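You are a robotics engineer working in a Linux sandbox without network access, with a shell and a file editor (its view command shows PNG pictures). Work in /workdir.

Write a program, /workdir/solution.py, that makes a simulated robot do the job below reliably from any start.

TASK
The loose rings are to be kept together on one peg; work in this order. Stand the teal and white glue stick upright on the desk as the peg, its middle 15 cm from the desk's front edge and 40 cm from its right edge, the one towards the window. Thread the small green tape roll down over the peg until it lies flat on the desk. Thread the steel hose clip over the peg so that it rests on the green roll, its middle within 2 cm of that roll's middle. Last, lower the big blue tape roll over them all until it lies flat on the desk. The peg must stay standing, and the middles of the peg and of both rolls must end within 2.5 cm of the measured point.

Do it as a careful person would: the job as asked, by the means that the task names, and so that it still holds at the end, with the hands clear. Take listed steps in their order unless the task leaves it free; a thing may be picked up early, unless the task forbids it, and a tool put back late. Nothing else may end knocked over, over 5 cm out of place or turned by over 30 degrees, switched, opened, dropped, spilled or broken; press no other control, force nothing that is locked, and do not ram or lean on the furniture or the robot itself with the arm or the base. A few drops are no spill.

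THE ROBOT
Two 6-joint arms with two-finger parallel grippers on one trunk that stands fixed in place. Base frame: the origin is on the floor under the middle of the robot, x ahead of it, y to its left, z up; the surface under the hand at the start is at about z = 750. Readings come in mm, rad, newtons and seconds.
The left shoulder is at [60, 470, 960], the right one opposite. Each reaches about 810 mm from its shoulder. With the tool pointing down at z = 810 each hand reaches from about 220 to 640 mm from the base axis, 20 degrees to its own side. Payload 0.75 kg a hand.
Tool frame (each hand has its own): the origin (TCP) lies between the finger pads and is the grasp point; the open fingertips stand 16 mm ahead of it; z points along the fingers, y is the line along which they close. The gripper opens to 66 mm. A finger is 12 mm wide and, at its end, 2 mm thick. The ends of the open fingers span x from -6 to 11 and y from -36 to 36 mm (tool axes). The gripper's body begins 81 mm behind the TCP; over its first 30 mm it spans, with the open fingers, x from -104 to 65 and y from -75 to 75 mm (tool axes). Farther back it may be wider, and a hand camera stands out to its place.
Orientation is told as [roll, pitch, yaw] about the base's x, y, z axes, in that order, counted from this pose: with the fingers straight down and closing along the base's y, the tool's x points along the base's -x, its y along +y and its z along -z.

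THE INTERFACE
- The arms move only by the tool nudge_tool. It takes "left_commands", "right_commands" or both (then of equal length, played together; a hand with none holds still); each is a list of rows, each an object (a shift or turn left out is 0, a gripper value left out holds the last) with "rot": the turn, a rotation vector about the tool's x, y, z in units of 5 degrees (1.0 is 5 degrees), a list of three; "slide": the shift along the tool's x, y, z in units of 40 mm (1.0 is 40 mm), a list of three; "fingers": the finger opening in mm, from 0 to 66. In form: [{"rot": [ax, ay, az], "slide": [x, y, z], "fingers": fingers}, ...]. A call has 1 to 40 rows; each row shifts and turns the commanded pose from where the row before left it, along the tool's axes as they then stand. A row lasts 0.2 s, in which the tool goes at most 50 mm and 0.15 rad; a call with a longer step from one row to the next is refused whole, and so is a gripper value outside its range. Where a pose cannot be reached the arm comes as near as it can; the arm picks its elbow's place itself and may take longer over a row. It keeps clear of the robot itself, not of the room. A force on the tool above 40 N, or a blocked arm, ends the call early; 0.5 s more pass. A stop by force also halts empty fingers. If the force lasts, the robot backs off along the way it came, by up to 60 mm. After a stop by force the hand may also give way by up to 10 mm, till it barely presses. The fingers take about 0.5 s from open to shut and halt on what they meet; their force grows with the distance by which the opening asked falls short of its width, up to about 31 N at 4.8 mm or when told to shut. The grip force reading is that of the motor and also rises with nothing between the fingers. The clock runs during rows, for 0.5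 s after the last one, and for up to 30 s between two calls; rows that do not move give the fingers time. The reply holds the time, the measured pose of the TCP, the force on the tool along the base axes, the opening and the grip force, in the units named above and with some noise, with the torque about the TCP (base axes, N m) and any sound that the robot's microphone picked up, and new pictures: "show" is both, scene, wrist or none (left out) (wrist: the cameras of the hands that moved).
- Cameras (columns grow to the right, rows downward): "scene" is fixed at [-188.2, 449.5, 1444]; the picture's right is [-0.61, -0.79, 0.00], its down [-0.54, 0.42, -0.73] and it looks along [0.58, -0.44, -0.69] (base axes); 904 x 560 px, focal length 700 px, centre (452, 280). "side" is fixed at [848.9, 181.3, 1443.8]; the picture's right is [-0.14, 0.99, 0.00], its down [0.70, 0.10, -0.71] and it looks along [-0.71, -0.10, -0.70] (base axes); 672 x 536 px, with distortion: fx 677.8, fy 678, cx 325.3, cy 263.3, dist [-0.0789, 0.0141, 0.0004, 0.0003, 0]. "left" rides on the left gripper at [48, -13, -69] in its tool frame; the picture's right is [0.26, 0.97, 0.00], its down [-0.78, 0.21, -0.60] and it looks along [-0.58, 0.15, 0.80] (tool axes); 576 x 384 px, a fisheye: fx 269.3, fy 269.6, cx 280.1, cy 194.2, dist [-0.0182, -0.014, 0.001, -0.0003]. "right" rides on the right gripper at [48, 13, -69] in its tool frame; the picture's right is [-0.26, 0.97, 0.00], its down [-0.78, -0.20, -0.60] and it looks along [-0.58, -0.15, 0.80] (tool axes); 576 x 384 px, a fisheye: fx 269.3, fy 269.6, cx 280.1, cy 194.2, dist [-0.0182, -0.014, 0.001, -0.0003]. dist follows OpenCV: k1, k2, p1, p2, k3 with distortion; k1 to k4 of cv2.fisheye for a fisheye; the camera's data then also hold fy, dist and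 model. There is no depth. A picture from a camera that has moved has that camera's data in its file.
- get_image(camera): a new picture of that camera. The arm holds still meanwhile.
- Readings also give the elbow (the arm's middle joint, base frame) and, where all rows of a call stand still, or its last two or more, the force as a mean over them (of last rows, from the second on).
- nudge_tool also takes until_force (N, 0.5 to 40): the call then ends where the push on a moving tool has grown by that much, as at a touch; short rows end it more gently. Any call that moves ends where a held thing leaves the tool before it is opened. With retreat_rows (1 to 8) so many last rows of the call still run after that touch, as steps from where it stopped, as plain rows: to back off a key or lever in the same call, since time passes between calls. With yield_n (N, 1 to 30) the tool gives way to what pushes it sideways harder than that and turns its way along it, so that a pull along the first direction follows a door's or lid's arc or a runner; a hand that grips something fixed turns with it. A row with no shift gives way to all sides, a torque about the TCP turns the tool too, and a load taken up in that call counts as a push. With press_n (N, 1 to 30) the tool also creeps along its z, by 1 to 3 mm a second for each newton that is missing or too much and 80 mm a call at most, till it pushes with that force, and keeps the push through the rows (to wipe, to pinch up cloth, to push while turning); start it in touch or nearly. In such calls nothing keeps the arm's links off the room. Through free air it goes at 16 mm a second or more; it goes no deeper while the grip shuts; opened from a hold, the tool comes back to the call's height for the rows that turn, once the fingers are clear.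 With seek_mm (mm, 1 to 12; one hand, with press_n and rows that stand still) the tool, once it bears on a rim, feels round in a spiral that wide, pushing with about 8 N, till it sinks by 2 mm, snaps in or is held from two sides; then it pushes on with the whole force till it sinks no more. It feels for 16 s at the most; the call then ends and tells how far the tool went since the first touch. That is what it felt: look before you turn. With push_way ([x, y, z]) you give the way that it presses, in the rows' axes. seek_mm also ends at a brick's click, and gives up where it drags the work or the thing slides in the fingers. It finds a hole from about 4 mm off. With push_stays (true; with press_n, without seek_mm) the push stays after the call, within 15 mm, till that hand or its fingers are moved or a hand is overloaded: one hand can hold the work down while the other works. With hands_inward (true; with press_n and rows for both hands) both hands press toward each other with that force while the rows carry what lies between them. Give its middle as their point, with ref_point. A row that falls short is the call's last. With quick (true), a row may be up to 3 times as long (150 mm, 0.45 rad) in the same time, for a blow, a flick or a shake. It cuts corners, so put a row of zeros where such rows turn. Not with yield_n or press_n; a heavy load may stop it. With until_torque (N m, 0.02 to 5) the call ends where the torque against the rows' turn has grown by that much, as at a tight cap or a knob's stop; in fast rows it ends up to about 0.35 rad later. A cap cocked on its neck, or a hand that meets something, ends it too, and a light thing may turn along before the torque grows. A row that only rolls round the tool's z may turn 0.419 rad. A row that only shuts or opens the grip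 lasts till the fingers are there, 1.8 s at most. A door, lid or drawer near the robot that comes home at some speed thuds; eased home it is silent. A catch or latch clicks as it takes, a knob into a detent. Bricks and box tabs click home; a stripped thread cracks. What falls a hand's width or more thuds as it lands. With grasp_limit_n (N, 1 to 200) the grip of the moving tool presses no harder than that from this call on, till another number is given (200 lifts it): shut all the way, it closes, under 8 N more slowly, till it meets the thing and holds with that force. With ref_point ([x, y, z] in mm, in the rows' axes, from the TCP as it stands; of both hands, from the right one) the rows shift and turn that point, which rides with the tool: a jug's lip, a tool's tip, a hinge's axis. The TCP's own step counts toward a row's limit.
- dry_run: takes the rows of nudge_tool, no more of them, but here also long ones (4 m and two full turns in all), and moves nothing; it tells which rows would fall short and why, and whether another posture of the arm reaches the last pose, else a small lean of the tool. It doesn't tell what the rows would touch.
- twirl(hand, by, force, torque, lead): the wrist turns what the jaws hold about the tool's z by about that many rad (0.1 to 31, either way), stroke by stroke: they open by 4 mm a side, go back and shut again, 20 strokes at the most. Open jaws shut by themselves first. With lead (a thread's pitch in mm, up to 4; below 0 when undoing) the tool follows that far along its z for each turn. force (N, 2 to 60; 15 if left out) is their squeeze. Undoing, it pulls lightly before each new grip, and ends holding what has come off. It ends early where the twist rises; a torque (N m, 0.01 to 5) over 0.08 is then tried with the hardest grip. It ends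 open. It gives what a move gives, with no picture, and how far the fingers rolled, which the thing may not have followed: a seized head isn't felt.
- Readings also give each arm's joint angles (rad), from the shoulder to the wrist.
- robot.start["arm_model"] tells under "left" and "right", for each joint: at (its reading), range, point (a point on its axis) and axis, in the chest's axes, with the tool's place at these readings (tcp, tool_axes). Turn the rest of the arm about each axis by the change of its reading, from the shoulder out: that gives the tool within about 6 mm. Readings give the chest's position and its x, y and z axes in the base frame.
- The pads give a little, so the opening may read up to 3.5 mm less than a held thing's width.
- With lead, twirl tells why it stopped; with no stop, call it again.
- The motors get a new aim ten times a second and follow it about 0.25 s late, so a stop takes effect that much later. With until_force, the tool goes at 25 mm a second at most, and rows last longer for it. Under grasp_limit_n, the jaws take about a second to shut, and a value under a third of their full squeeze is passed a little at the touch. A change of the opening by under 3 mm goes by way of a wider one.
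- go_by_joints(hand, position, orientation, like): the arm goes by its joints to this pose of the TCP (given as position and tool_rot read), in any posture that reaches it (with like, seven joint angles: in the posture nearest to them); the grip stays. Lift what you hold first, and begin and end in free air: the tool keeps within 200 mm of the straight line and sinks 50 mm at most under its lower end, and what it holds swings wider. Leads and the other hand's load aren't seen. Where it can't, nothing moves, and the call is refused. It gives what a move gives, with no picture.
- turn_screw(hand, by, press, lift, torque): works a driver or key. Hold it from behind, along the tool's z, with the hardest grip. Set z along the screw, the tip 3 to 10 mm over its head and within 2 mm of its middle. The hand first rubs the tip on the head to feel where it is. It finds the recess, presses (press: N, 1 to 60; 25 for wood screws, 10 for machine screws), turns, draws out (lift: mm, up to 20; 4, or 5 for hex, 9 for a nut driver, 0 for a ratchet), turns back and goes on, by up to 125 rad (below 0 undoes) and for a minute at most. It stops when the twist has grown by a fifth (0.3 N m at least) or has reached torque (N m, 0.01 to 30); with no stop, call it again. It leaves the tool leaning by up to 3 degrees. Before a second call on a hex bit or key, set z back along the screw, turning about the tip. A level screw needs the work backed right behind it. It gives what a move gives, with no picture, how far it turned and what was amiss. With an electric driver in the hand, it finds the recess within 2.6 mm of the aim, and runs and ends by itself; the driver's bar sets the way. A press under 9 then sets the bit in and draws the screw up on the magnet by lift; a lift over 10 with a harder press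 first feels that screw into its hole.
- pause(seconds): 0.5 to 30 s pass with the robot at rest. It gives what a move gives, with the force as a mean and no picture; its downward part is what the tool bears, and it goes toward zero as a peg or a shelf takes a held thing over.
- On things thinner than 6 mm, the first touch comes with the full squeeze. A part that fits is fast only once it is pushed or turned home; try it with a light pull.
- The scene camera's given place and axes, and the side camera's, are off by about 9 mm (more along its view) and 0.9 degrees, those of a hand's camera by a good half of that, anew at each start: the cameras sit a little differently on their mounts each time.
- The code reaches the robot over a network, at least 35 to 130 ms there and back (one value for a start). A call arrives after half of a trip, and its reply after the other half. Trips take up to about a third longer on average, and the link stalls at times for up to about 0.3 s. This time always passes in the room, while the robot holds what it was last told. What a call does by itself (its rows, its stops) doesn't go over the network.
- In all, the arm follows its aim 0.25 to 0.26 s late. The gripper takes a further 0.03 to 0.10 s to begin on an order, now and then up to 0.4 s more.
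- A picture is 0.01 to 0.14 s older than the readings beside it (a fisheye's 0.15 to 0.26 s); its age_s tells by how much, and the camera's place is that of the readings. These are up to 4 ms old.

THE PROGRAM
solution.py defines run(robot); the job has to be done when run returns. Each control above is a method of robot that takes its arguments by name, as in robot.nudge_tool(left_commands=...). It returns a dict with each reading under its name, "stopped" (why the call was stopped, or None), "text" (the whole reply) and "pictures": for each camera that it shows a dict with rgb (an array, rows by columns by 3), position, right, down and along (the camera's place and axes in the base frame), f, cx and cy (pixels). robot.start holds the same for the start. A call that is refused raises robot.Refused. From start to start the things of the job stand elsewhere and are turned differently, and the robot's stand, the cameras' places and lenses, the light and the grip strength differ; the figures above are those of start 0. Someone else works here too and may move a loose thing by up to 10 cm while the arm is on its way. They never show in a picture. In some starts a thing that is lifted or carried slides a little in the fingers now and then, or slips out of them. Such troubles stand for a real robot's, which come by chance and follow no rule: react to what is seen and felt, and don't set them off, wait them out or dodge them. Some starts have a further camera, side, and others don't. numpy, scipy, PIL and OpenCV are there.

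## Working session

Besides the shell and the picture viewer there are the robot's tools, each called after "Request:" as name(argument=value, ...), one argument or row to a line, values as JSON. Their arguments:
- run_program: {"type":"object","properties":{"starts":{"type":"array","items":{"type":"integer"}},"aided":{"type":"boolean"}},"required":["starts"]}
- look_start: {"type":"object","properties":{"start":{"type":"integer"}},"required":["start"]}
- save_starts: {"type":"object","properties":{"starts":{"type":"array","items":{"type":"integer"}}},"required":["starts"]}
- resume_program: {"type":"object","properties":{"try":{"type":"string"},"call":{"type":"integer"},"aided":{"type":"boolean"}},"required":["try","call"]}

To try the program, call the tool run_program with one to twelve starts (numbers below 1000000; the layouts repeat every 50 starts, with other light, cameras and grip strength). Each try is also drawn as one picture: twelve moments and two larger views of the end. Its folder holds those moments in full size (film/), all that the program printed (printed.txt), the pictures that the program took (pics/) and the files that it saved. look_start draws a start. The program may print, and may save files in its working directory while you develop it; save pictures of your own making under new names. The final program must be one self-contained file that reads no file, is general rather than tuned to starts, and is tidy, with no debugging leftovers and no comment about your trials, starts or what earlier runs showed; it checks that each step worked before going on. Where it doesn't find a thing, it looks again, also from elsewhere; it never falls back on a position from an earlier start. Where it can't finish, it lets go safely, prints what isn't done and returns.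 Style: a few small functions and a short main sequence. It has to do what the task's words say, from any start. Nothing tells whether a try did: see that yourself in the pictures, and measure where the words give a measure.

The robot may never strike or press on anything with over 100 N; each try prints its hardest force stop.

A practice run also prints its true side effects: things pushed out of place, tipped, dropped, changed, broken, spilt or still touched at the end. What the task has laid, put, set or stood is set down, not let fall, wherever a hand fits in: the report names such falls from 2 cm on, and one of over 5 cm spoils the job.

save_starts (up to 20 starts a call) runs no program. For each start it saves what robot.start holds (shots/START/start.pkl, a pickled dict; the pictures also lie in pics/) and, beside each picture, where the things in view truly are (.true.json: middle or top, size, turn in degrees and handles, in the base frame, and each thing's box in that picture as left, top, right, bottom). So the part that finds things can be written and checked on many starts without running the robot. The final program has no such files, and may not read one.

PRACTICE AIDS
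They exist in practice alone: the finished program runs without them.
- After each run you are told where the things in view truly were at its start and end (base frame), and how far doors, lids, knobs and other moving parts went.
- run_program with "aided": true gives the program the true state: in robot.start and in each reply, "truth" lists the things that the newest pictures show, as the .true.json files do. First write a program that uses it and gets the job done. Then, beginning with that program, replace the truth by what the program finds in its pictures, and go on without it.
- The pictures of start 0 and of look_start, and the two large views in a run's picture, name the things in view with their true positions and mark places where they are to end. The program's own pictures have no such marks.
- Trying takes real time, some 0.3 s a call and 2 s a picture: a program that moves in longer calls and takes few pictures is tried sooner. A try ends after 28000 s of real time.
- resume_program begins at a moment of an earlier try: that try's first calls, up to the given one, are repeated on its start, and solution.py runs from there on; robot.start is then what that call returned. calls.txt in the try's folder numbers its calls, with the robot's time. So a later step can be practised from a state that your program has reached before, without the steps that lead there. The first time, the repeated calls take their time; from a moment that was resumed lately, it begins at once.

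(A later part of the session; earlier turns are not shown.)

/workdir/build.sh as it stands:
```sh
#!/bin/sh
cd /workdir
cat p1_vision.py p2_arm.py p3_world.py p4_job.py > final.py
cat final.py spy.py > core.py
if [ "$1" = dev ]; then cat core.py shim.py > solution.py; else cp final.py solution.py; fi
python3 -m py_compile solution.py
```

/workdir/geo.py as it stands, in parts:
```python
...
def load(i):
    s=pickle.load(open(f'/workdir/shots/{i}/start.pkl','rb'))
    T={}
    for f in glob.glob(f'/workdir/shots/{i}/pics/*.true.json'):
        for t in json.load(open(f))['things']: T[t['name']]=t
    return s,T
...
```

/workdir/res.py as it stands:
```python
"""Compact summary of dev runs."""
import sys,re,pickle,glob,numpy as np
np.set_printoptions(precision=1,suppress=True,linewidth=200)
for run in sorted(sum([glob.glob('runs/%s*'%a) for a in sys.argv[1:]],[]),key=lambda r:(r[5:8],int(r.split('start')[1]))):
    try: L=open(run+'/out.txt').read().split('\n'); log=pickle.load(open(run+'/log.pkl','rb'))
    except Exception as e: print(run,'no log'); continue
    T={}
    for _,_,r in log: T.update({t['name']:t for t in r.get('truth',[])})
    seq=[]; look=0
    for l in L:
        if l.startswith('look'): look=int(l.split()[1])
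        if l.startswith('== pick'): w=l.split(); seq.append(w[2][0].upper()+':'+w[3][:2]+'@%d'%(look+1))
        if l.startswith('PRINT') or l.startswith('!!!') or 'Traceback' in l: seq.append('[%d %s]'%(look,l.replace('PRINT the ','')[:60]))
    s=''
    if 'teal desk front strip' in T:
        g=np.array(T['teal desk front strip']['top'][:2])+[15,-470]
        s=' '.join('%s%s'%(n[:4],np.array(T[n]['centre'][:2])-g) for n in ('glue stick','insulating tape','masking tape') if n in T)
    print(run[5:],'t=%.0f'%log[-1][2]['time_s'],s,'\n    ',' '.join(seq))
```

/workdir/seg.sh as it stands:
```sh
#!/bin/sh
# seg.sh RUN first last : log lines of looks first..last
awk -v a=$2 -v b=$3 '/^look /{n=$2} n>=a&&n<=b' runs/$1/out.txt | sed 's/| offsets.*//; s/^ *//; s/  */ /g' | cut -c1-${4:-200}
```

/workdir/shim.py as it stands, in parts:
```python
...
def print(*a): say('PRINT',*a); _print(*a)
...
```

```bash
cd /workdir; python3 res.py 029; ./seg.sh 029_start30 12 26 200 | grep -v '^fit desk' | head -90
```

```text
029_start30 t=568 glue[2. 5.] insu[6. 5.] mask[1. 6.] 
     L:gl@6 [12 PRINT Trying again: the glue stick slipped out of the finger] L:gr@15 R:gl@32 [33 PRINT Trying again: the glue stick is not where it was.] R:gl@40 R:gr@55 R:ho@72 L:bl@88 R:bl@105 [121 PRINT The peg stands with all three rings on it.]
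look 12 left [504.4 154.5 831.9] []
best glue s 0.70 [505. 154.1 749. ] 841 0.0s
fit glue s vis 0.76 match 0.93 shift [-0.2 0.7 -0.2] [ 0.5 0.2 -0. ]
fit glue s vis 0.76 match 0.98 shift [-1.3 1.3 0.6] [ 0.5 0.2 -0. ]
seen 
glide left [504.4 154.5 900. ] yaw -30 lean 15 err [-0.8 0.4 -2.2] t=54
== FAULT drop ['p']
glide left [455.9 97.9 867.8] yaw -29 lean 29 err [1.3 1.7 2.6] t=56
fingers 66 -> 65.6
PRINT Trying again: the glue stick slipped out of the fingers.
glide left [456.6 98.9 900. ] yaw -29 lean 29 err [ 0.6 -0.3 -2.3] t=60
glide left [415.1 321.1 900. ] yaw -40 lean 0 err [ 1.5 -3. 5.5] t=63
fingers 66 -> 65.7
look 13 left [415.7 318.4 905.7] ['glue ']
fit green vis 0.77 match 1.00 shift [-0.4 2.3 -1. ] [0. 0.1 0. ]
fit blue t vis 0.82 match 0.99 shift [ 2.2 -1.3 0. ] [-0.3 -0.1 -0.1]
best glue s 0.45 [573. 441.7 750. ] 23298 0.1s
fit glue s vis 0.53 match 0.50 shift [-0.2 -6.4 -0.4] [ 0.1 -0.1 -2.4]
seen desk err[6.6 0.5 0. ]; green err[ 5. -3.8 -0. ]; blue err[ 3. -2.3 0. ] 
glide left [375.3 360.6 900. ] yaw -20 lean 0 err [-0.3 0.7 1.2] t=74
look 14 left [375. 361.3 901.2] ['glue ']
fit green vis 1.00 match 0.97 shift [-0.2 1.2 -0.4] [-0.1 0.2 0.1]
fit blue t vis 0.94 match 0.99 shift [ 0.9 -0.5 -0.2] [-0. 0. -0.]
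best glue s 0.52 [319. 179.6 750. ] 23863 0.1s
fit glue s vis 0.89 match 0.75 shift [-0.5 1.8 0.3] [-0. 0. 0.1]
seen desk err[6.4 0.4 0. ]; green err[ 5.1 -3. -0.1]; blue err[ 3.6 -1.9 0. ]; glue err[-156.4 195.8 -0.5] 
== pick left green tape roll [364.4 134. 773.5] yaw 0 lean 10 call 37
glide left [342.4 134.1 900. ] yaw 0 lean 10 err [ 1.1 2.4 -5.6] t=85
look 15 left [343.5 136.5 894.4] ['green']
fit glue s vis 0.99 match 0.49 shift [-5.2 0.7 -1.4] [0.1 0.3 0.4]
fit green vis 0.86 match 0.97 shift [-2.4 1.8 0.5] [0. 0.1 0.2]
fit hose c vis 0.33 match 0.82 shift [-0. 0.8 -0.3] [0. 0. 0.]
fit blue t vis 1.00 match 1.00 shift [ 0.7 -0.6 0.6] [ 0.1 0.1 -0.1]
seen desk err[6.1 0.3 0. ]; green err[ 5. -2.1 -0. ]; hose err[ 3.9 -1. -0. ]; blue err[ 4. -1.4 0. ] 
glide left [364.2 134.9 900. ] yaw 0 lean 10 err [-0.3 -0. -1. ] t=88
look 16 left [363.9 134.9 899. ] ['green']
fit glue s vis 0.64 match 0.10 shift [-0.4 0. -0.1] [ 0. 0. -0.1]
fit green vis 1.00 match 0.89 shift [-1.3 0.4 1.1] [-0. -0. 0.]
fit blue t vis 1.00 match 0.99 shift [ 0. -0.3 0.2] [ 0.1 0.1 -0. ]
best glue s 0.45 [563.1 158.4 750. ] 22002 0.1s
fit glue s vis 0.69 match 0.71 shift [0.1 6.9 0.1] [-0. 0. 7.]
seen desk err[5.4 0.2 0. ]; green err[ 4.7 -2.2 -0. ]; blue err[ 4.1 -1.7 0. ]; glue err[-3.8 9.6 -0.5] 
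glide left [363.9 134.8 843.5] yaw 0 lean 10 err [2.1 0.8 0.6] t=96
look 17 left [366. 135.6 844.1] ['green']
fit glue s vis 0.35 match 0.74 shift [ 1.1 -0.2 -1.1] [0.1 0. 0.1]
fit green vis 1.00 match 0.93 shift [-0.6 0.2 1.3] [ 0. -0. 0.]
fit blue t vis 1.00 match 0.99 shift [-0. -0. -0.] [0.1 0.2 0. ]
seen desk err[5.4 0.2 0. ]; glue err[-3.4 9.6 -0.5]; green err[ 4.7 -2.2 0. ]; blue err[ 4.2 -1.9 -0. ] 
glide left [363.9 134.8 813.6] yaw 0 lean 10 err [-0.5 -1.1 2.1] t=99
look 18 left [363.4 133.7 815.7] ['green']
fit glue s vis 0.18 match 0.71 shift [ 0.8 -0.4 0.5] [-0.1 0. 0.1]
fit green vis 1.00 match 0.86 shift [-0.6 0.2 1.5] [-0.1 -0.2 0. ]
fit blue t vis 0.86 match 0.98 shift [ 0.3 -0. 0.1] [ 0.1 0.1 -0. ]
seen desk err[5.3 0.2 0. ]; green err[ 4.7 -2.4 0. ]; blue err[ 4.4 -2.1 -0. ] 
glide left [363.9 134.6 795.6] yaw 0 lean 10 err [2.2 1.1 1.2] t=101
glide left [363.9 134.6 795.6] yaw 0 lean 10 err [-0.5 -0.4 -0.9] t=102
look 19 left [363.5 134.3 794.7] ['green']
fit green vis 1.00 match 0.84 shift [0.4 0.2 1.2] [-0. -0.3 0. ]
fit blue t vis 0.63 match 1.00 shift [ 0.6 -0.1 0.1] [ 0.1 0. -0. ]
seen desk err[5.3 0.2 0. ]; green err[ 4.8 -2.4 0.1]; blue err[ 4.7 -2.3 -0. ] 
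glide left [364. 134.6 773.6] yaw 0 lean 10 err [-0.8 0.2 0.2] t=105
look 20 left [363.1 134.8 773.8] ['green']
fit green vis 0.93 match 0.86 shift [-0.3 -0.1 0.4] [ 0. -0.3 -0. ]
fit blue t vis 0.38 match 1.00 shift [-0.1 -0.4 0.2] [ 0.1 0. -0. ]
seen desk err[5.3 0.2 0. ]; green err[ 4.7 -2.4 0.1]; blue err[ 4.6 -2.4 -0. ] 
fingers 0 -> 60.7
look 21 left [363.5 135.4 773.2] []
best green 0.71 [361.9 135.3 750.6] 841 0.1s
fit green vis 0.91 match 0.83 shift [-0.2 -0.1 0.5] [-0.2 -0.3 0. ]
fit green vis 0.91 match 0.83 shift [-0.1 -0.1 -0.5] [-0.2 -0.3 0. ]
fit blue t vis 0.39 match 1.00 shift [0.1 0.1 0.1] [ 0.1 -0. -0. ]
seen desk err[5.3 0.2 0. ]; blue err[ 4.6 -2.4 -0. ] 
glide left [363.5 135.4 900. ] yaw -0 lean 10 err [ 0.3 -1.7 -1.7] t=112
== place left green tape roll [357.4 23.6 773.5] yaw -60 lean 10 call 53
glide left [357.4 23.6 900. ] yaw -60 lean 10 err [-1.8 0.3 -0.3] t=115
look 22 left [355.6 23.9 899.7] []
best green 0.68 [355.1 24.9 877.3] 841 0.0s
fit green vis 0.92 match 0.86 shift [ 0.2 -0.1 -0.3] [-0. -0.3 0. ]
fit green vis 0.92 match 0.86 shift [ 0.2 -0.1 -0.3] [-0. -0.3 0. ]
fit glue s vis 0.18 match 0.50 shift [ 2.5 -2.8 1.2] [-0.1 -0. 0.7]
seen desk err[5.3 0.2 0. ] 
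glide left [357.2 24. 879.4] yaw -60 lean 9 err [ 0.3 0.8 -1. ] t=118
look 23 left [357.5 24.8 878.4] []
best green 0.68 [356.5 26.5 854.5] 841 0.0s
fit green vis 0.91 match 0.83 shift [-0. 0. 0.] [0. 0. 0.]
fit green vis 0.91 match 0.83 shift [-0. 0. 0.] [0. 0. 0.]
seen desk err[5.3 0.2 0. ] 
glide left [357.2 24. 861.3] yaw -60 lean 9 err [-0.1 -0.4 0.5] t=120
look 24 left [357.1 23.6 861.9] []
best green 0.68 [355.8 25.6 837.9] 841 0.0s
```

```bash
cd /workdir; ./build.sh; cmp final.py solution.py && echo same; for p in p1_vision p2_arm p3_world p4_job; do cp $p.py old/${p}_029.py; done; cp final.py old/final_029.py; awk 'length>120' solution.py | wc -l; grep -n -i "truth\|debug\|spy\|open(" solution.py
```

```text
same
0
```

Request:
run_program(
  starts=[70],
)

```text
start 70: the program ran to its end; ended at 559 s after 275 calls; force stops 0; side effects: glue stick tipped; masking tape was dropped, not set down; masking tape was let fall 10 cm into its place; picture: runs/030_start70/film.png
truly, at the start (base frame, mm): glue stick middle [452.0, 59.0, 798.0], turned -84.0 degrees; teal desk front strip top [385.0, 400.0, 750.0], turned -90.0 degrees; insulating tape middle [288.0, 88.0, 759.0], turned 148.0 degrees; hose clip middle [343.0, -207.0, 756.0], turned 125.0 degrees; masking tape middle [389.0, 367.0, 762.0], turned -177.0 degrees; green-spot cap middle [561.0, 11.0, 821.0], turned -40.0 degrees; green-topped cylinder middle [561.0, 11.0, 789.0], turned -40.0 degrees; pass bin middle [595.0, -105.0, 775.0], turned -90.0 degrees; blue-spot cap middle [561.0, 83.0, 821.0], turned -90.0 degrees; orange-spot cap middle [629.0, 11.0, 821.0], turned 60.0 degrees; mode dial middle [546.0, 181.0, 802.0], turned to 0.0 degrees (shut 0.0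, open 60.0); speed dial middle [546.0, 246.0, 802.0], turned to 90.0 degrees (shut 0.0, open 180.0); blue-topped cylinder middle [561.0, 83.0, 789.0], turned -90.0 degrees; reject bin middle [595.0, -235.0, 775.0], turned -90.0 degrees; rear belt selector middle [546.0, 312.0, 802.0], turned to 0.0 degrees (shut -45.0, open 45.0); orange-topped cylinder middle [629.0, 11.0, 789.0], turned 60.0 degrees
truly, at the end (base frame, mm): glue stick middle [385.0, -51.0, 795.0], turned -20.0 degrees; teal desk front strip top [385.0, 400.0, 750.0], turned -90.0 degrees; insulating tape middle [405.0, -63.0, 759.0], turned 99.0 degrees; hose clip middle [402.0, -59.0, 776.0], turned 126.0 degrees; masking tape middle [403.0, -64.0, 762.0], turned -130.0 degrees; front belt selector middle [546.0, 378.0, 802.0], turned to 0.0 degrees (shut -45.0, open 45.0); rear belt selector middle [546.0, 312.0, 802.0], turned to 0.0 degrees (shut -45.0, open 45.0); speed dial middle [546.0, 246.0, 802.0], turned to 90.0 degrees (shut 0.0, open 180.0); power switch middle [609.0, 390.0, 796.0], turned to 11.0 degrees (shut -11.0, open 11.0); mode dial middle [546.0, 181.0, 802.0], turned to 0.0 degrees (shut 0.0, open 60.0); speed table note middle [569.0, 479.0, 751.0]; jog button middle [609.0, 265.0, 794.0], slid to -0.0 (shut 0.0, open 3.0); reset button middle [609.0, 230.0, 794.0], slid to -0.0 (shut 0.0, open 3.0); reject bin middle [595.0, -235.0, 775.0], turned -90.0 degrees; emergency stop button middle [608.0, 179.0, 819.0], slid to 0.0 (shut 0.0, open 6.0); blue-spot cap middle [561.0, 83.0, 821.0], turned -90.0 degrees
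truly, parts that move: mode dial turns from 0 (shut) to 60 (open) degrees: 0 at the start, 0 to 0 on the way, 0 at the end; speed dial turns from 0 (shut) to 180 (open) degrees: 90 at the start, 90 to 90 on the way, 90 at the end; rear belt selector turns from -45 (shut) to 45 (open) degrees: 0 at the start, 0 to 0 on the way, 0 at the end; front belt selector turns from -45 (shut) to 45 (open) degrees: 0 at the start, 0 to 0 on the way, 0 at the end; power switch turns from -11 (shut) to 11 (open) degrees: 11 at the start, 11 to 11 on the way, 11 at the end; jog button slides from 0 (shut) to 3 (open) mm: -0 at the start, -0 to -0 on the way, -0 at the end; reset button slides from 0 (shut) to 3 (open) mm: -0 at the start, -0 to -0 on the way, -0 at the end; emergency stop button slides from 0 (shut) to 6 (open) mm: 0 at the start, 0 to 0 on the way, 0 at the end
Trying again: the blue tape roll slipped out of the fingers.
Trying again: no hand can move the blue tape roll from where it seems to be.
Trying again: no hand can move the blue tape roll from where it seems to be.
Giving up: the hose clip was not found.
Not in place: glue stick, green tape roll, hose clip, blue tape roll.
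```

View /workdir/runs/030_start70/film.png

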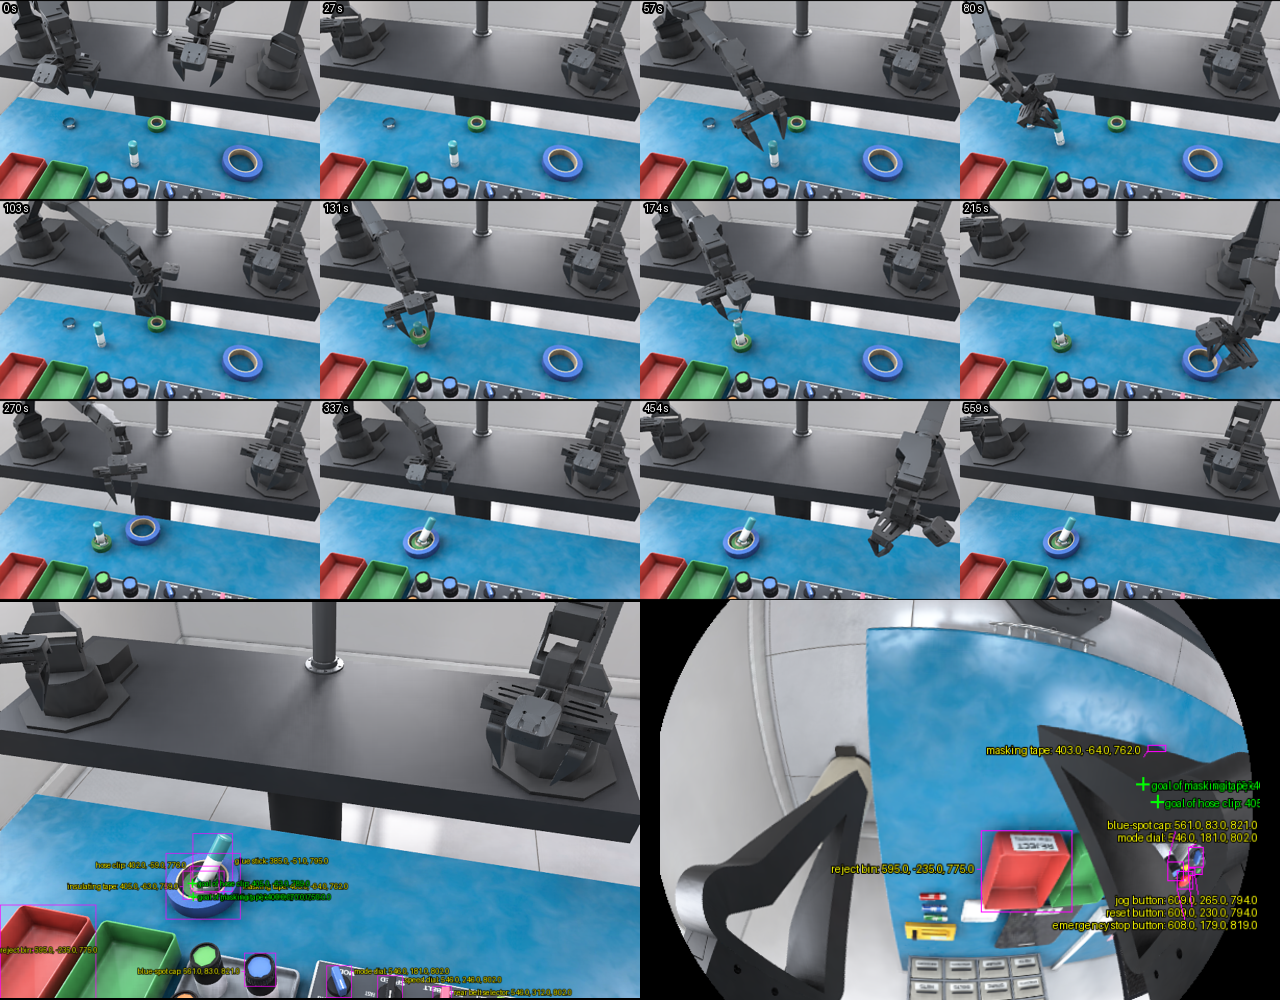

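```bash
cd /workdir/runs/030_start70; ls; ls pics | wc -l; ls pics | sed -n '150,215p' | tr '\n' ' '; sed -n '185,225p' calls.txt | cut -c1-220
```

```text
calls.txt
film
film.png
pics
printed.txt
solution.py
234
202_left.png 207_right.json 207_right.png 211_right.json 211_right.png 214_right.json 214_right.png 216_right.json 216_right.png 218_right.json 218_right.png 220_right.json 220_right.png 222_right.json 222_right.png 229_left.json 229_left.png 233_left.json 233_left.png 235_left.json 235_left.png 237_left.json 237_left.png 240_left.json 240_left.png 242_left.json 242_left.png 247_right.json 247_right.png 250_right.json 250_right.png 253_right.json 253_right.png 255_right.json 255_right.png 258_right.json 258_right.png 260_right.json 260_right.png 264_right.json 264_right.png 267_left.json 267_left.png 271_left.json 271_left.png 273_left.json 273_left.png 275_left.json 275_left.png 278_left.json 278_left.png 280_left.json 280_left.png 282_left.json 282_left.png 284_left.json 284_left.png 288_right.json 288_right.png 291_right.json 291_right.png 293_right.json 293_right.png 295_right.json 295_right.png 297_right.json 185 281.0 s nudge_tool
186 281.8 s nudge_tool
187 283.0 s nudge_tool
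188 283.8 s nudge_tool
189 287.3 s nudge_tool
190 290.2 s nudge_tool
191 294.4 s nudge_tool
192 296.4 s nudge_tool
193 297.9 s nudge_tool
194 298.6 s nudge_tool
195 299.8 s nudge_tool
196 302.9 s nudge_tool
197 303.6 s nudge_tool
198 310.0 s nudge_tool
199 310.8 s nudge_tool
200 314.6 s nudge_tool
201 315.4 s nudge_tool
202 319.2 s nudge_tool
203 320.0 s nudge_tool
204 325.8 s nudge_tool
205 326.6 s nudge_tool
206 330.4 s nudge_tool
207 334.6 s nudge_tool
208 336.7 s nudge_tool
209 337.4 s nudge_tool
210 345.8 s nudge_tool
211 348.6 s nudge_tool
212 349.4 s nudge_tool
213 358.2 s nudge_tool
214 359.0 s nudge_tool
215 368.4 s nudge_tool
216 369.2 s nudge_tool
217 380.5 s nudge_tool
218 381.3 s nudge_tool
219 390.1 s nudge_tool
220 390.9 s nudge_tool
221 398.1 s nudge_tool
222 402.5 s nudge_tool
223 403.3 s nudge_tool
224 416.0 s nudge_tool
225 419.8 s nudge_tool
```

```bash
cd /workdir/runs/030_start70; ls pics/*.png | sed 's/pics.//' | tr '\n' ' '; sed -n '170,200p' calls.txt | tr '\n' ';'; cd /workdir; cat mont.py
```

```text
000_left.png 000_right.png 000_scene.png 000_side.png 004_right.png 006_right.png 009_right.png 012_right.png 016_left.png 020_left.png 025_right.png 028_right.png 031_right.png 033_right.png 035_right.png 041_right.png 044_right.png 048_right.png 050_right.png 054_right.png 056_right.png 058_right.png 063_right.png 066_right.png 069_right.png 073_right.png 076_right.png 078_right.png 081_right.png 083_right.png 088_right.png 090_right.png 094_right.png 096_right.png 099_right.png 101_right.png 104_right.png 106_right.png 108_right.png 111_right.png 113_right.png 117_right.png 120_right.png 122_right.png 125_right.png 127_right.png 129_right.png 131_right.png 134_right.png 138_right.png 141_right.png 143_right.png 145_right.png 148_right.png 151_right.png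 153_right.png 155_right.png 159_right.png 164_left.png 166_left.png 168_left.png 171_left.png 173_left.png 175_left.png 177_left.png 181_left.png 183_left.png 185_left.png 187_left.png 189_left.png 191_left.png 195_left.png 197_left.png 199_left.png 202_left.png 207_right.png 211_right.png 214_right.png 216_right.png 218_right.png 220_right.png 222_right.png 229_left.png 233_left.png 235_left.png 237_left.png 240_left.png 242_left.png 247_right.png 250_right.png 253_right.png 255_right.png 258_right.png 260_right.png 264_right.png 267_left.png 271_left.png 273_left.png 275_left.png 278_left.png 280_left.png 282_left.png 284_left.png 288_right.png 291_right.png 293_right.png 295_right.png 297_right.png 299_right.png 303_right.png 306_left.png 309_left.png 311_left.png 314_left.png 316_left.png 318_left.png 320_left.png 170 255.8 s nudge_tool;171 260.5 s nudge_tool;172 265.1 s nudge_tool;173 266.1 s nudge_tool;174 266.9 s nudge_tool;175 268.1 s nudge_tool;176 269.5 s nudge_tool;177 270.2 s nudge_tool;178 272.7 s nudge_tool;179 273.6 s nudge_tool;180 274.4 s nudge_tool;181 276.3 s nudge_tool;182 277.1 s nudge_tool;183 278.7 s nudge_tool;184 279.4 s nudge_tool;185 281.0 s nudge_tool;186 281.8 s nudge_tool;187 283.0 s nudge_tool;188 283.8 s nudge_tool;189 287.3 s nudge_tool;190 290.2 s nudge_tool;191 294.4 s nudge_tool;192 296.4 s nudge_tool;193 297.9 s nudge_tool;194 298.6 s nudge_tool;195 299.8 s nudge_tool;196 302.9 s nudge_tool;197 303.6 s nudge_tool;198 310.0 s nudge_tool;199 310.8 s nudge_tool;200 314.6 s nudge_tool;import sys,cv2,numpy as np
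def mont(files,out,cols=3,scale=0.66):
    ims=[]
    for f in files:
        im=cv2.imread(f); im=cv2.resize(im,None,fx=scale,fy=scale,interpolation=cv2.INTER_AREA if scale<1 else cv2.INTER_CUBIC)
        cv2.putText(im,'/'.join(f.split('/')[-3:]).replace('pics/',''),(3,14),0,0.45,(0,255,255),1); ims.append(im)
    h=max(i.shape[0] for i in ims); w=max(i.shape[1] for i in ims)
    rows=(len(ims)+cols-1)//cols
    M=np.zeros((rows*h,cols*w,3),np.uint8)
    for k,i in enumerate(ims): M[k//cols*h:k//cols*h+i.shape[0],k%cols*w:k%cols*w+i.shape[1]]=i
    cv2.imwrite(out,M)
if __name__=='__main__':
    mont(sys.argv[4:],sys.argv[1],int(sys.argv[2]),float(sys.argv[3]))
```

```bash
cd /workdir; P=runs/030_start70/pics; python3 mont.py tmp/a.png 3 0.8 $P/216_right.png $P/218_right.png $P/220_right.png $P/222_right.png $P/247_right.png $P/250_right.png $P/253_right.png $P/255_right.png $P/233_left.png; for n in 207 211 214 216 218 220 222; do python3 -c "
import json;d=json.load(open('$P/${n}_right.json'));print($n,d['position'],d['along'],[k for k in d])"; done
```

```text
207 [223.0, -28.5, 935.7] [0.8661, 0.147, -0.4779] ['position', 'right', 'down', 'along', 'f', 'cx', 'cy', 'fy', 'dist', 'model', 'age_s']
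211 [272.2, -15.3, 942.6] [0.8617, 0.1556, -0.4829] ['position', 'right', 'down', 'along', 'f', 'cx', 'cy', 'fy', 'dist', 'model', 'age_s']
214 [271.6, -13.3, 892.7] [0.8604, 0.1518, -0.4865] ['position', 'right', 'down', 'along', 'f', 'cx', 'cy', 'fy', 'dist', 'model', 'age_s']
216 [272.3, -13.0, 862.8] [0.8611, 0.1524, -0.485] ['position', 'right', 'down', 'along', 'f', 'cx', 'cy', 'fy', 'dist', 'model', 'age_s']
218 [272.5, -13.3, 845.1] [0.861, 0.1552, -0.4842] ['position', 'right', 'down', 'along', 'f', 'cx', 'cy', 'fy', 'dist', 'model', 'age_s']
220 [272.1, -13.9, 823.3] [0.858, 0.1559, -0.4895] ['position', 'right', 'down', 'along', 'f', 'cx', 'cy', 'fy', 'dist', 'model', 'age_s']
222 [272.2, -13.7, 822.3] [0.86, 0.1501, -0.4877] ['position', 'right', 'down', 'along', 'f', 'cx', 'cy', 'fy', 'dist', 'model', 'age_s']
```

View /workdir/tmp/a.png

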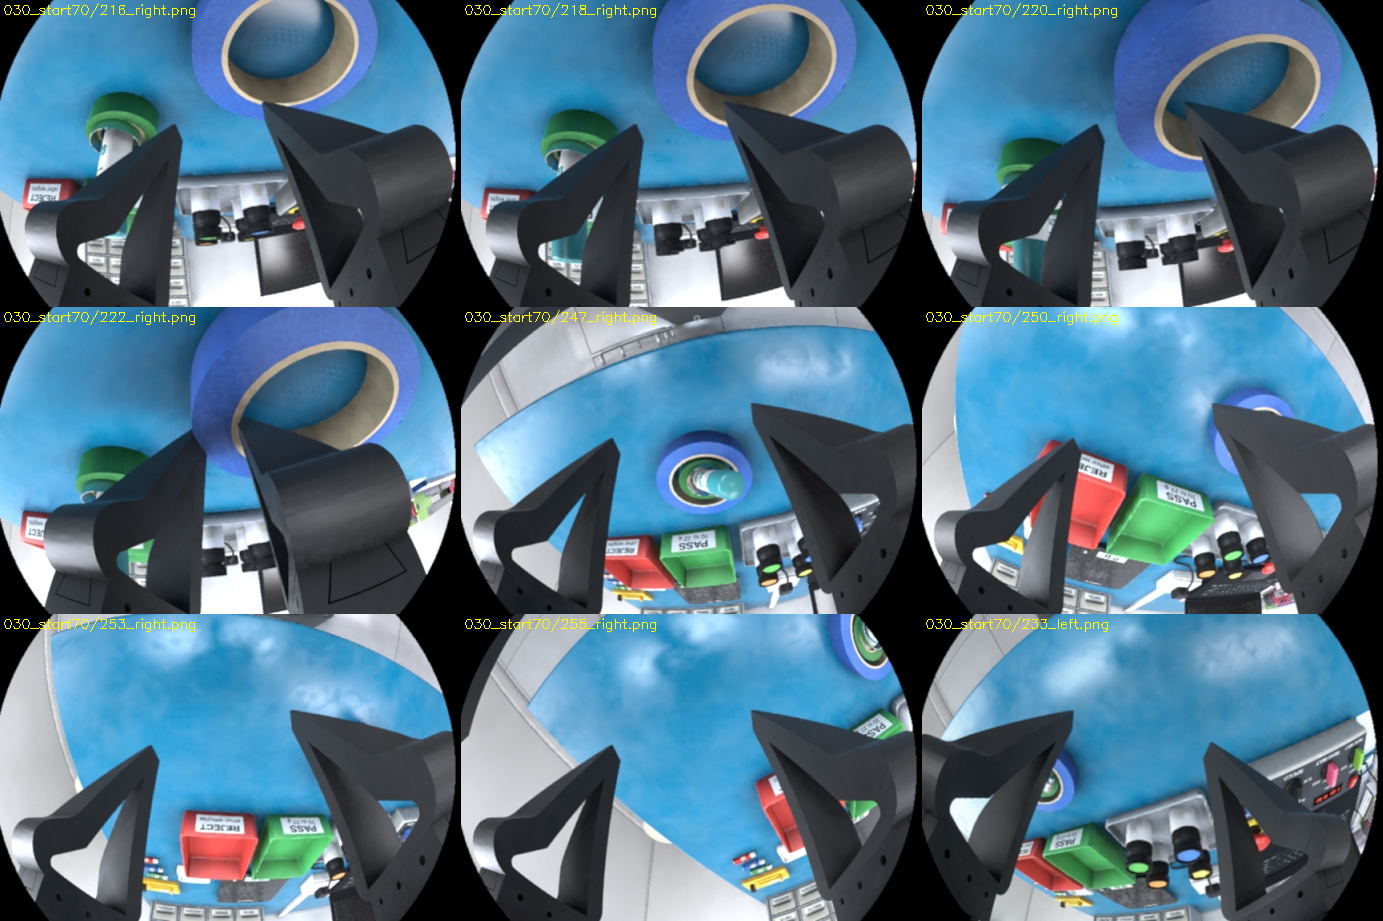

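```bash
cd /workdir; cat spy.py shim.py; grep -n "upright\|lying(" p*.py
```

```text
# development helpers: log every fit, draw overlays
import pickle as _pk, time as _time
np.set_printoptions(precision=1,suppress=True,linewidth=200)
TRUE={'glue stick':'glue stick','green tape roll':'insulating tape','hose clip':'hose clip','blue tape roll':'masking tape'}
class SPY: lines=[]; image=None; truth={}; images=[]; n=0; reply=None; log=[]; echo=False
def say(*a):
    SPY.lines.append(' '.join(str(x) for x in a))
    if SPY.echo: print(SPY.lines[-1])
def true_foot(thing):
    if thing.name=='desk':
        t=SPY.truth.get('teal desk front strip'); return None if t is None else np.array([t['top'][0]-135,t['top'][1]-870,750])
    t=SPY.truth.get(TRUE.get(thing.name))
    if t is None: return None
    if thing.name=='glue stick' and thing.frame is not None and not thing.upright: return np.array(t['centre'])-thing.frame[:3,2]*48.5
    c=np.array([*t['centre'][:2],t['foot_top_z'][0]]) if 'foot_top_z' in t else np.array(t['centre'])
    if thing.name=='hose clip': a=np.radians(t['yaw']); c=c+3.7*np.array([-np.sin(a),np.cos(a),0])
    return c
_fit,_best,_view,_look=fit_outline,best_place,Hand.view,World.look
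def fit_outline(view,thing,frame,spread,others=()):
    r=_fit(view,thing,frame,spread,others); name=getattr(thing,'name','fingers')
    if max(r[2])>.1:
        d=difference(r[0],frame); say('    fit %-6s vis %.2f match %.2f'%(name[:6],max(r[2]),r[3]),'shift',d[:3],np.degrees(d[3:]))
        p,ah,m=thing.outline(within(r[0],view.eye)); px,n=view.across(carried(r[0],p),carried(r[0],ah)); off,w=view.edges(px,n,m,thing.thin,2)
        if SPY.image is None: SPY.image=cv2.resize(view.rgb[...,::-1].astype(np.uint8),None,fx=2,fy=2,interpolation=cv2.INTER_CUBIC)
        ok=view.shows(px)
        for o in others: ok&=~o.hides(carried(r[0],p),view.eye)
        for q,o,ww in zip(px[ok],off[ok],w[ok]): cv2.circle(SPY.image,tuple(((q+.5)*2-.5).round().astype(int).tolist()),1,(0,255,255) if abs(o)<1 and ww>0 else (0,0,255),-1)
    return r
def best_place(view,thing,feet,axes):
    t=_time.process_time(); r=_best(view,thing,feet,axes)
    if r[1]>0 and axes[2,2]>.5: say('    best %-6s %.2f'%(getattr(thing,'name','fingers')[:6],r[1]),None if r[0] is None else r[0][:3,3],len(feet),'%.1fs'%(_time.process_time()-t))
    return r
def view(s):
    v=_view(s)
    if SPY.image is None: SPY.image=cv2.resize(v.rgb[...,::-1].astype(np.uint8),None,fx=2,fy=2,interpolation=cv2.INTER_CUBIC)
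    return v
def look(s,hand,*wanted):
    SPY.n+=1; SPY.image=None; say('look',SPY.n,hand.side,hand.frame[:3,3],[w.name[:5] for w in wanted])
    seen=_look(s,hand,*wanted); out=[]
    for t in seen:
        c=true_foot(t); out.append('%s %s'%(t.name[:5],t.foot if c is None else 'err'+str(t.foot-c)))
    say('    seen','; '.join(out),'| offsets',np.degrees(hand.offsets))
    cv2.putText(SPY.image,str(SPY.n),(10,40),0,1.3,(255,255,255),2); SPY.images.append(cv2.imencode('.jpg',SPY.image,[1,90])[1])
    return seen
Hand.view,World.look=view,look
def note(reply):
    SPY.truth.update({t['name']:t for t in reply.get('truth',[])}); return reply
import traceback as _tb
class _Robot:
    def __init__(s,r): s.r=r; s.start=note(r.start); s.Refused=r.Refused; s.n=0; SPY.log.append(('start',{},s.strip(r.start)))
    def strip(s,reply):
        c=dict(reply); c['pictures']={k:{a:b for a,b in v.items() if a!='rgb'} for k,v in reply.get('pictures',{}).items()}; c['call']=s.n; return c
    def __getattr__(s,name):
        def call(**k):
            r=note(getattr(s.r,name)(**k)); s.n+=1; SPY.call=s.n; SPY.log.append((name,k,s.strip(r))); SPY.reply=r
            if r.get('stopped'): say('!!! stopped',r['stopped'])
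            extra=[l for l in r['text'].split('\n') if l.split(':')[0] not in r]
            if extra: say('!!! text',extra)
            return r
        return call
def _wrap(owner,name,fmt):
    f=getattr(owner,name) if owner else globals()[name]
    def g(*a,**k):
        if not owner: say('==',name,fmt(a,None),'call',getattr(SPY,'call',0))
        r=f(*a,**k)
        if owner: say('   ',name,fmt(a,r))
        return r
    setattr(owner,name,g) if owner else globals().__setitem__(name,g)
def _yl(T): return '%s yaw %.0f lean %.0f'%(T[:3,3],np.degrees(np.arctan2(-T[0,1],T[1,1])),np.degrees(np.arcsin(-T[2,0])))
_wrap(Hand,'glide',lambda a,r:'%s %s err %s t=%.0f'%(a[0].side,_yl(a[1]),r,SPY.reply['time_s']))
_wrap(Hand,'fingers',lambda a,r:'%s -> %s'%(a[1],a[0].opening))
_wrap(None,'pick',lambda a,r:'%s %s %s'%(a[1].side,a[2].name,_yl(a[3])))
_wrap(None,'place',lambda a,r:'%s %s %s'%(a[1].side,a[1].load.name,_yl(a[2])))
_print=print
def print(*a): say('PRINT',*a); _print(*a)
_run=run
def run(robot):
    try: _run(_Robot(robot))
    except Exception: say(_tb.format_exc()); _print(_tb.format_exc()[-400:])
    open('out.txt','w').write('\n'.join(SPY.lines)); _pk.dump(SPY.log,open('log.pkl','wb')); _pk.dump(SPY.images,open('overlays.pkl','wb'))
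p1_vision.py:118:    def upright(self):
p1_vision.py:199:        if self.frame is None or self.upright:
p3_world.py:15:def lying(heading):
p3_world.py:49:        self.loosen(thing, [doubt, doubt, .3, .003, .003, .02 if thing.upright else .1])
p3_world.py:113:            guesses += [best_place(view, thing, feet + UP * thing.radius, lying(way)) for way in range(0, 360, 6)]
p4_job.py:127:    if not thing.upright:
p4_job.py:129:            target = pose(spot + UP * thing.radius, lying(heading)) @ pose(-UP * thing.height / 2)
p4_job.py:239:        if not thing.placed or thing.frame is None or not thing.upright \
```

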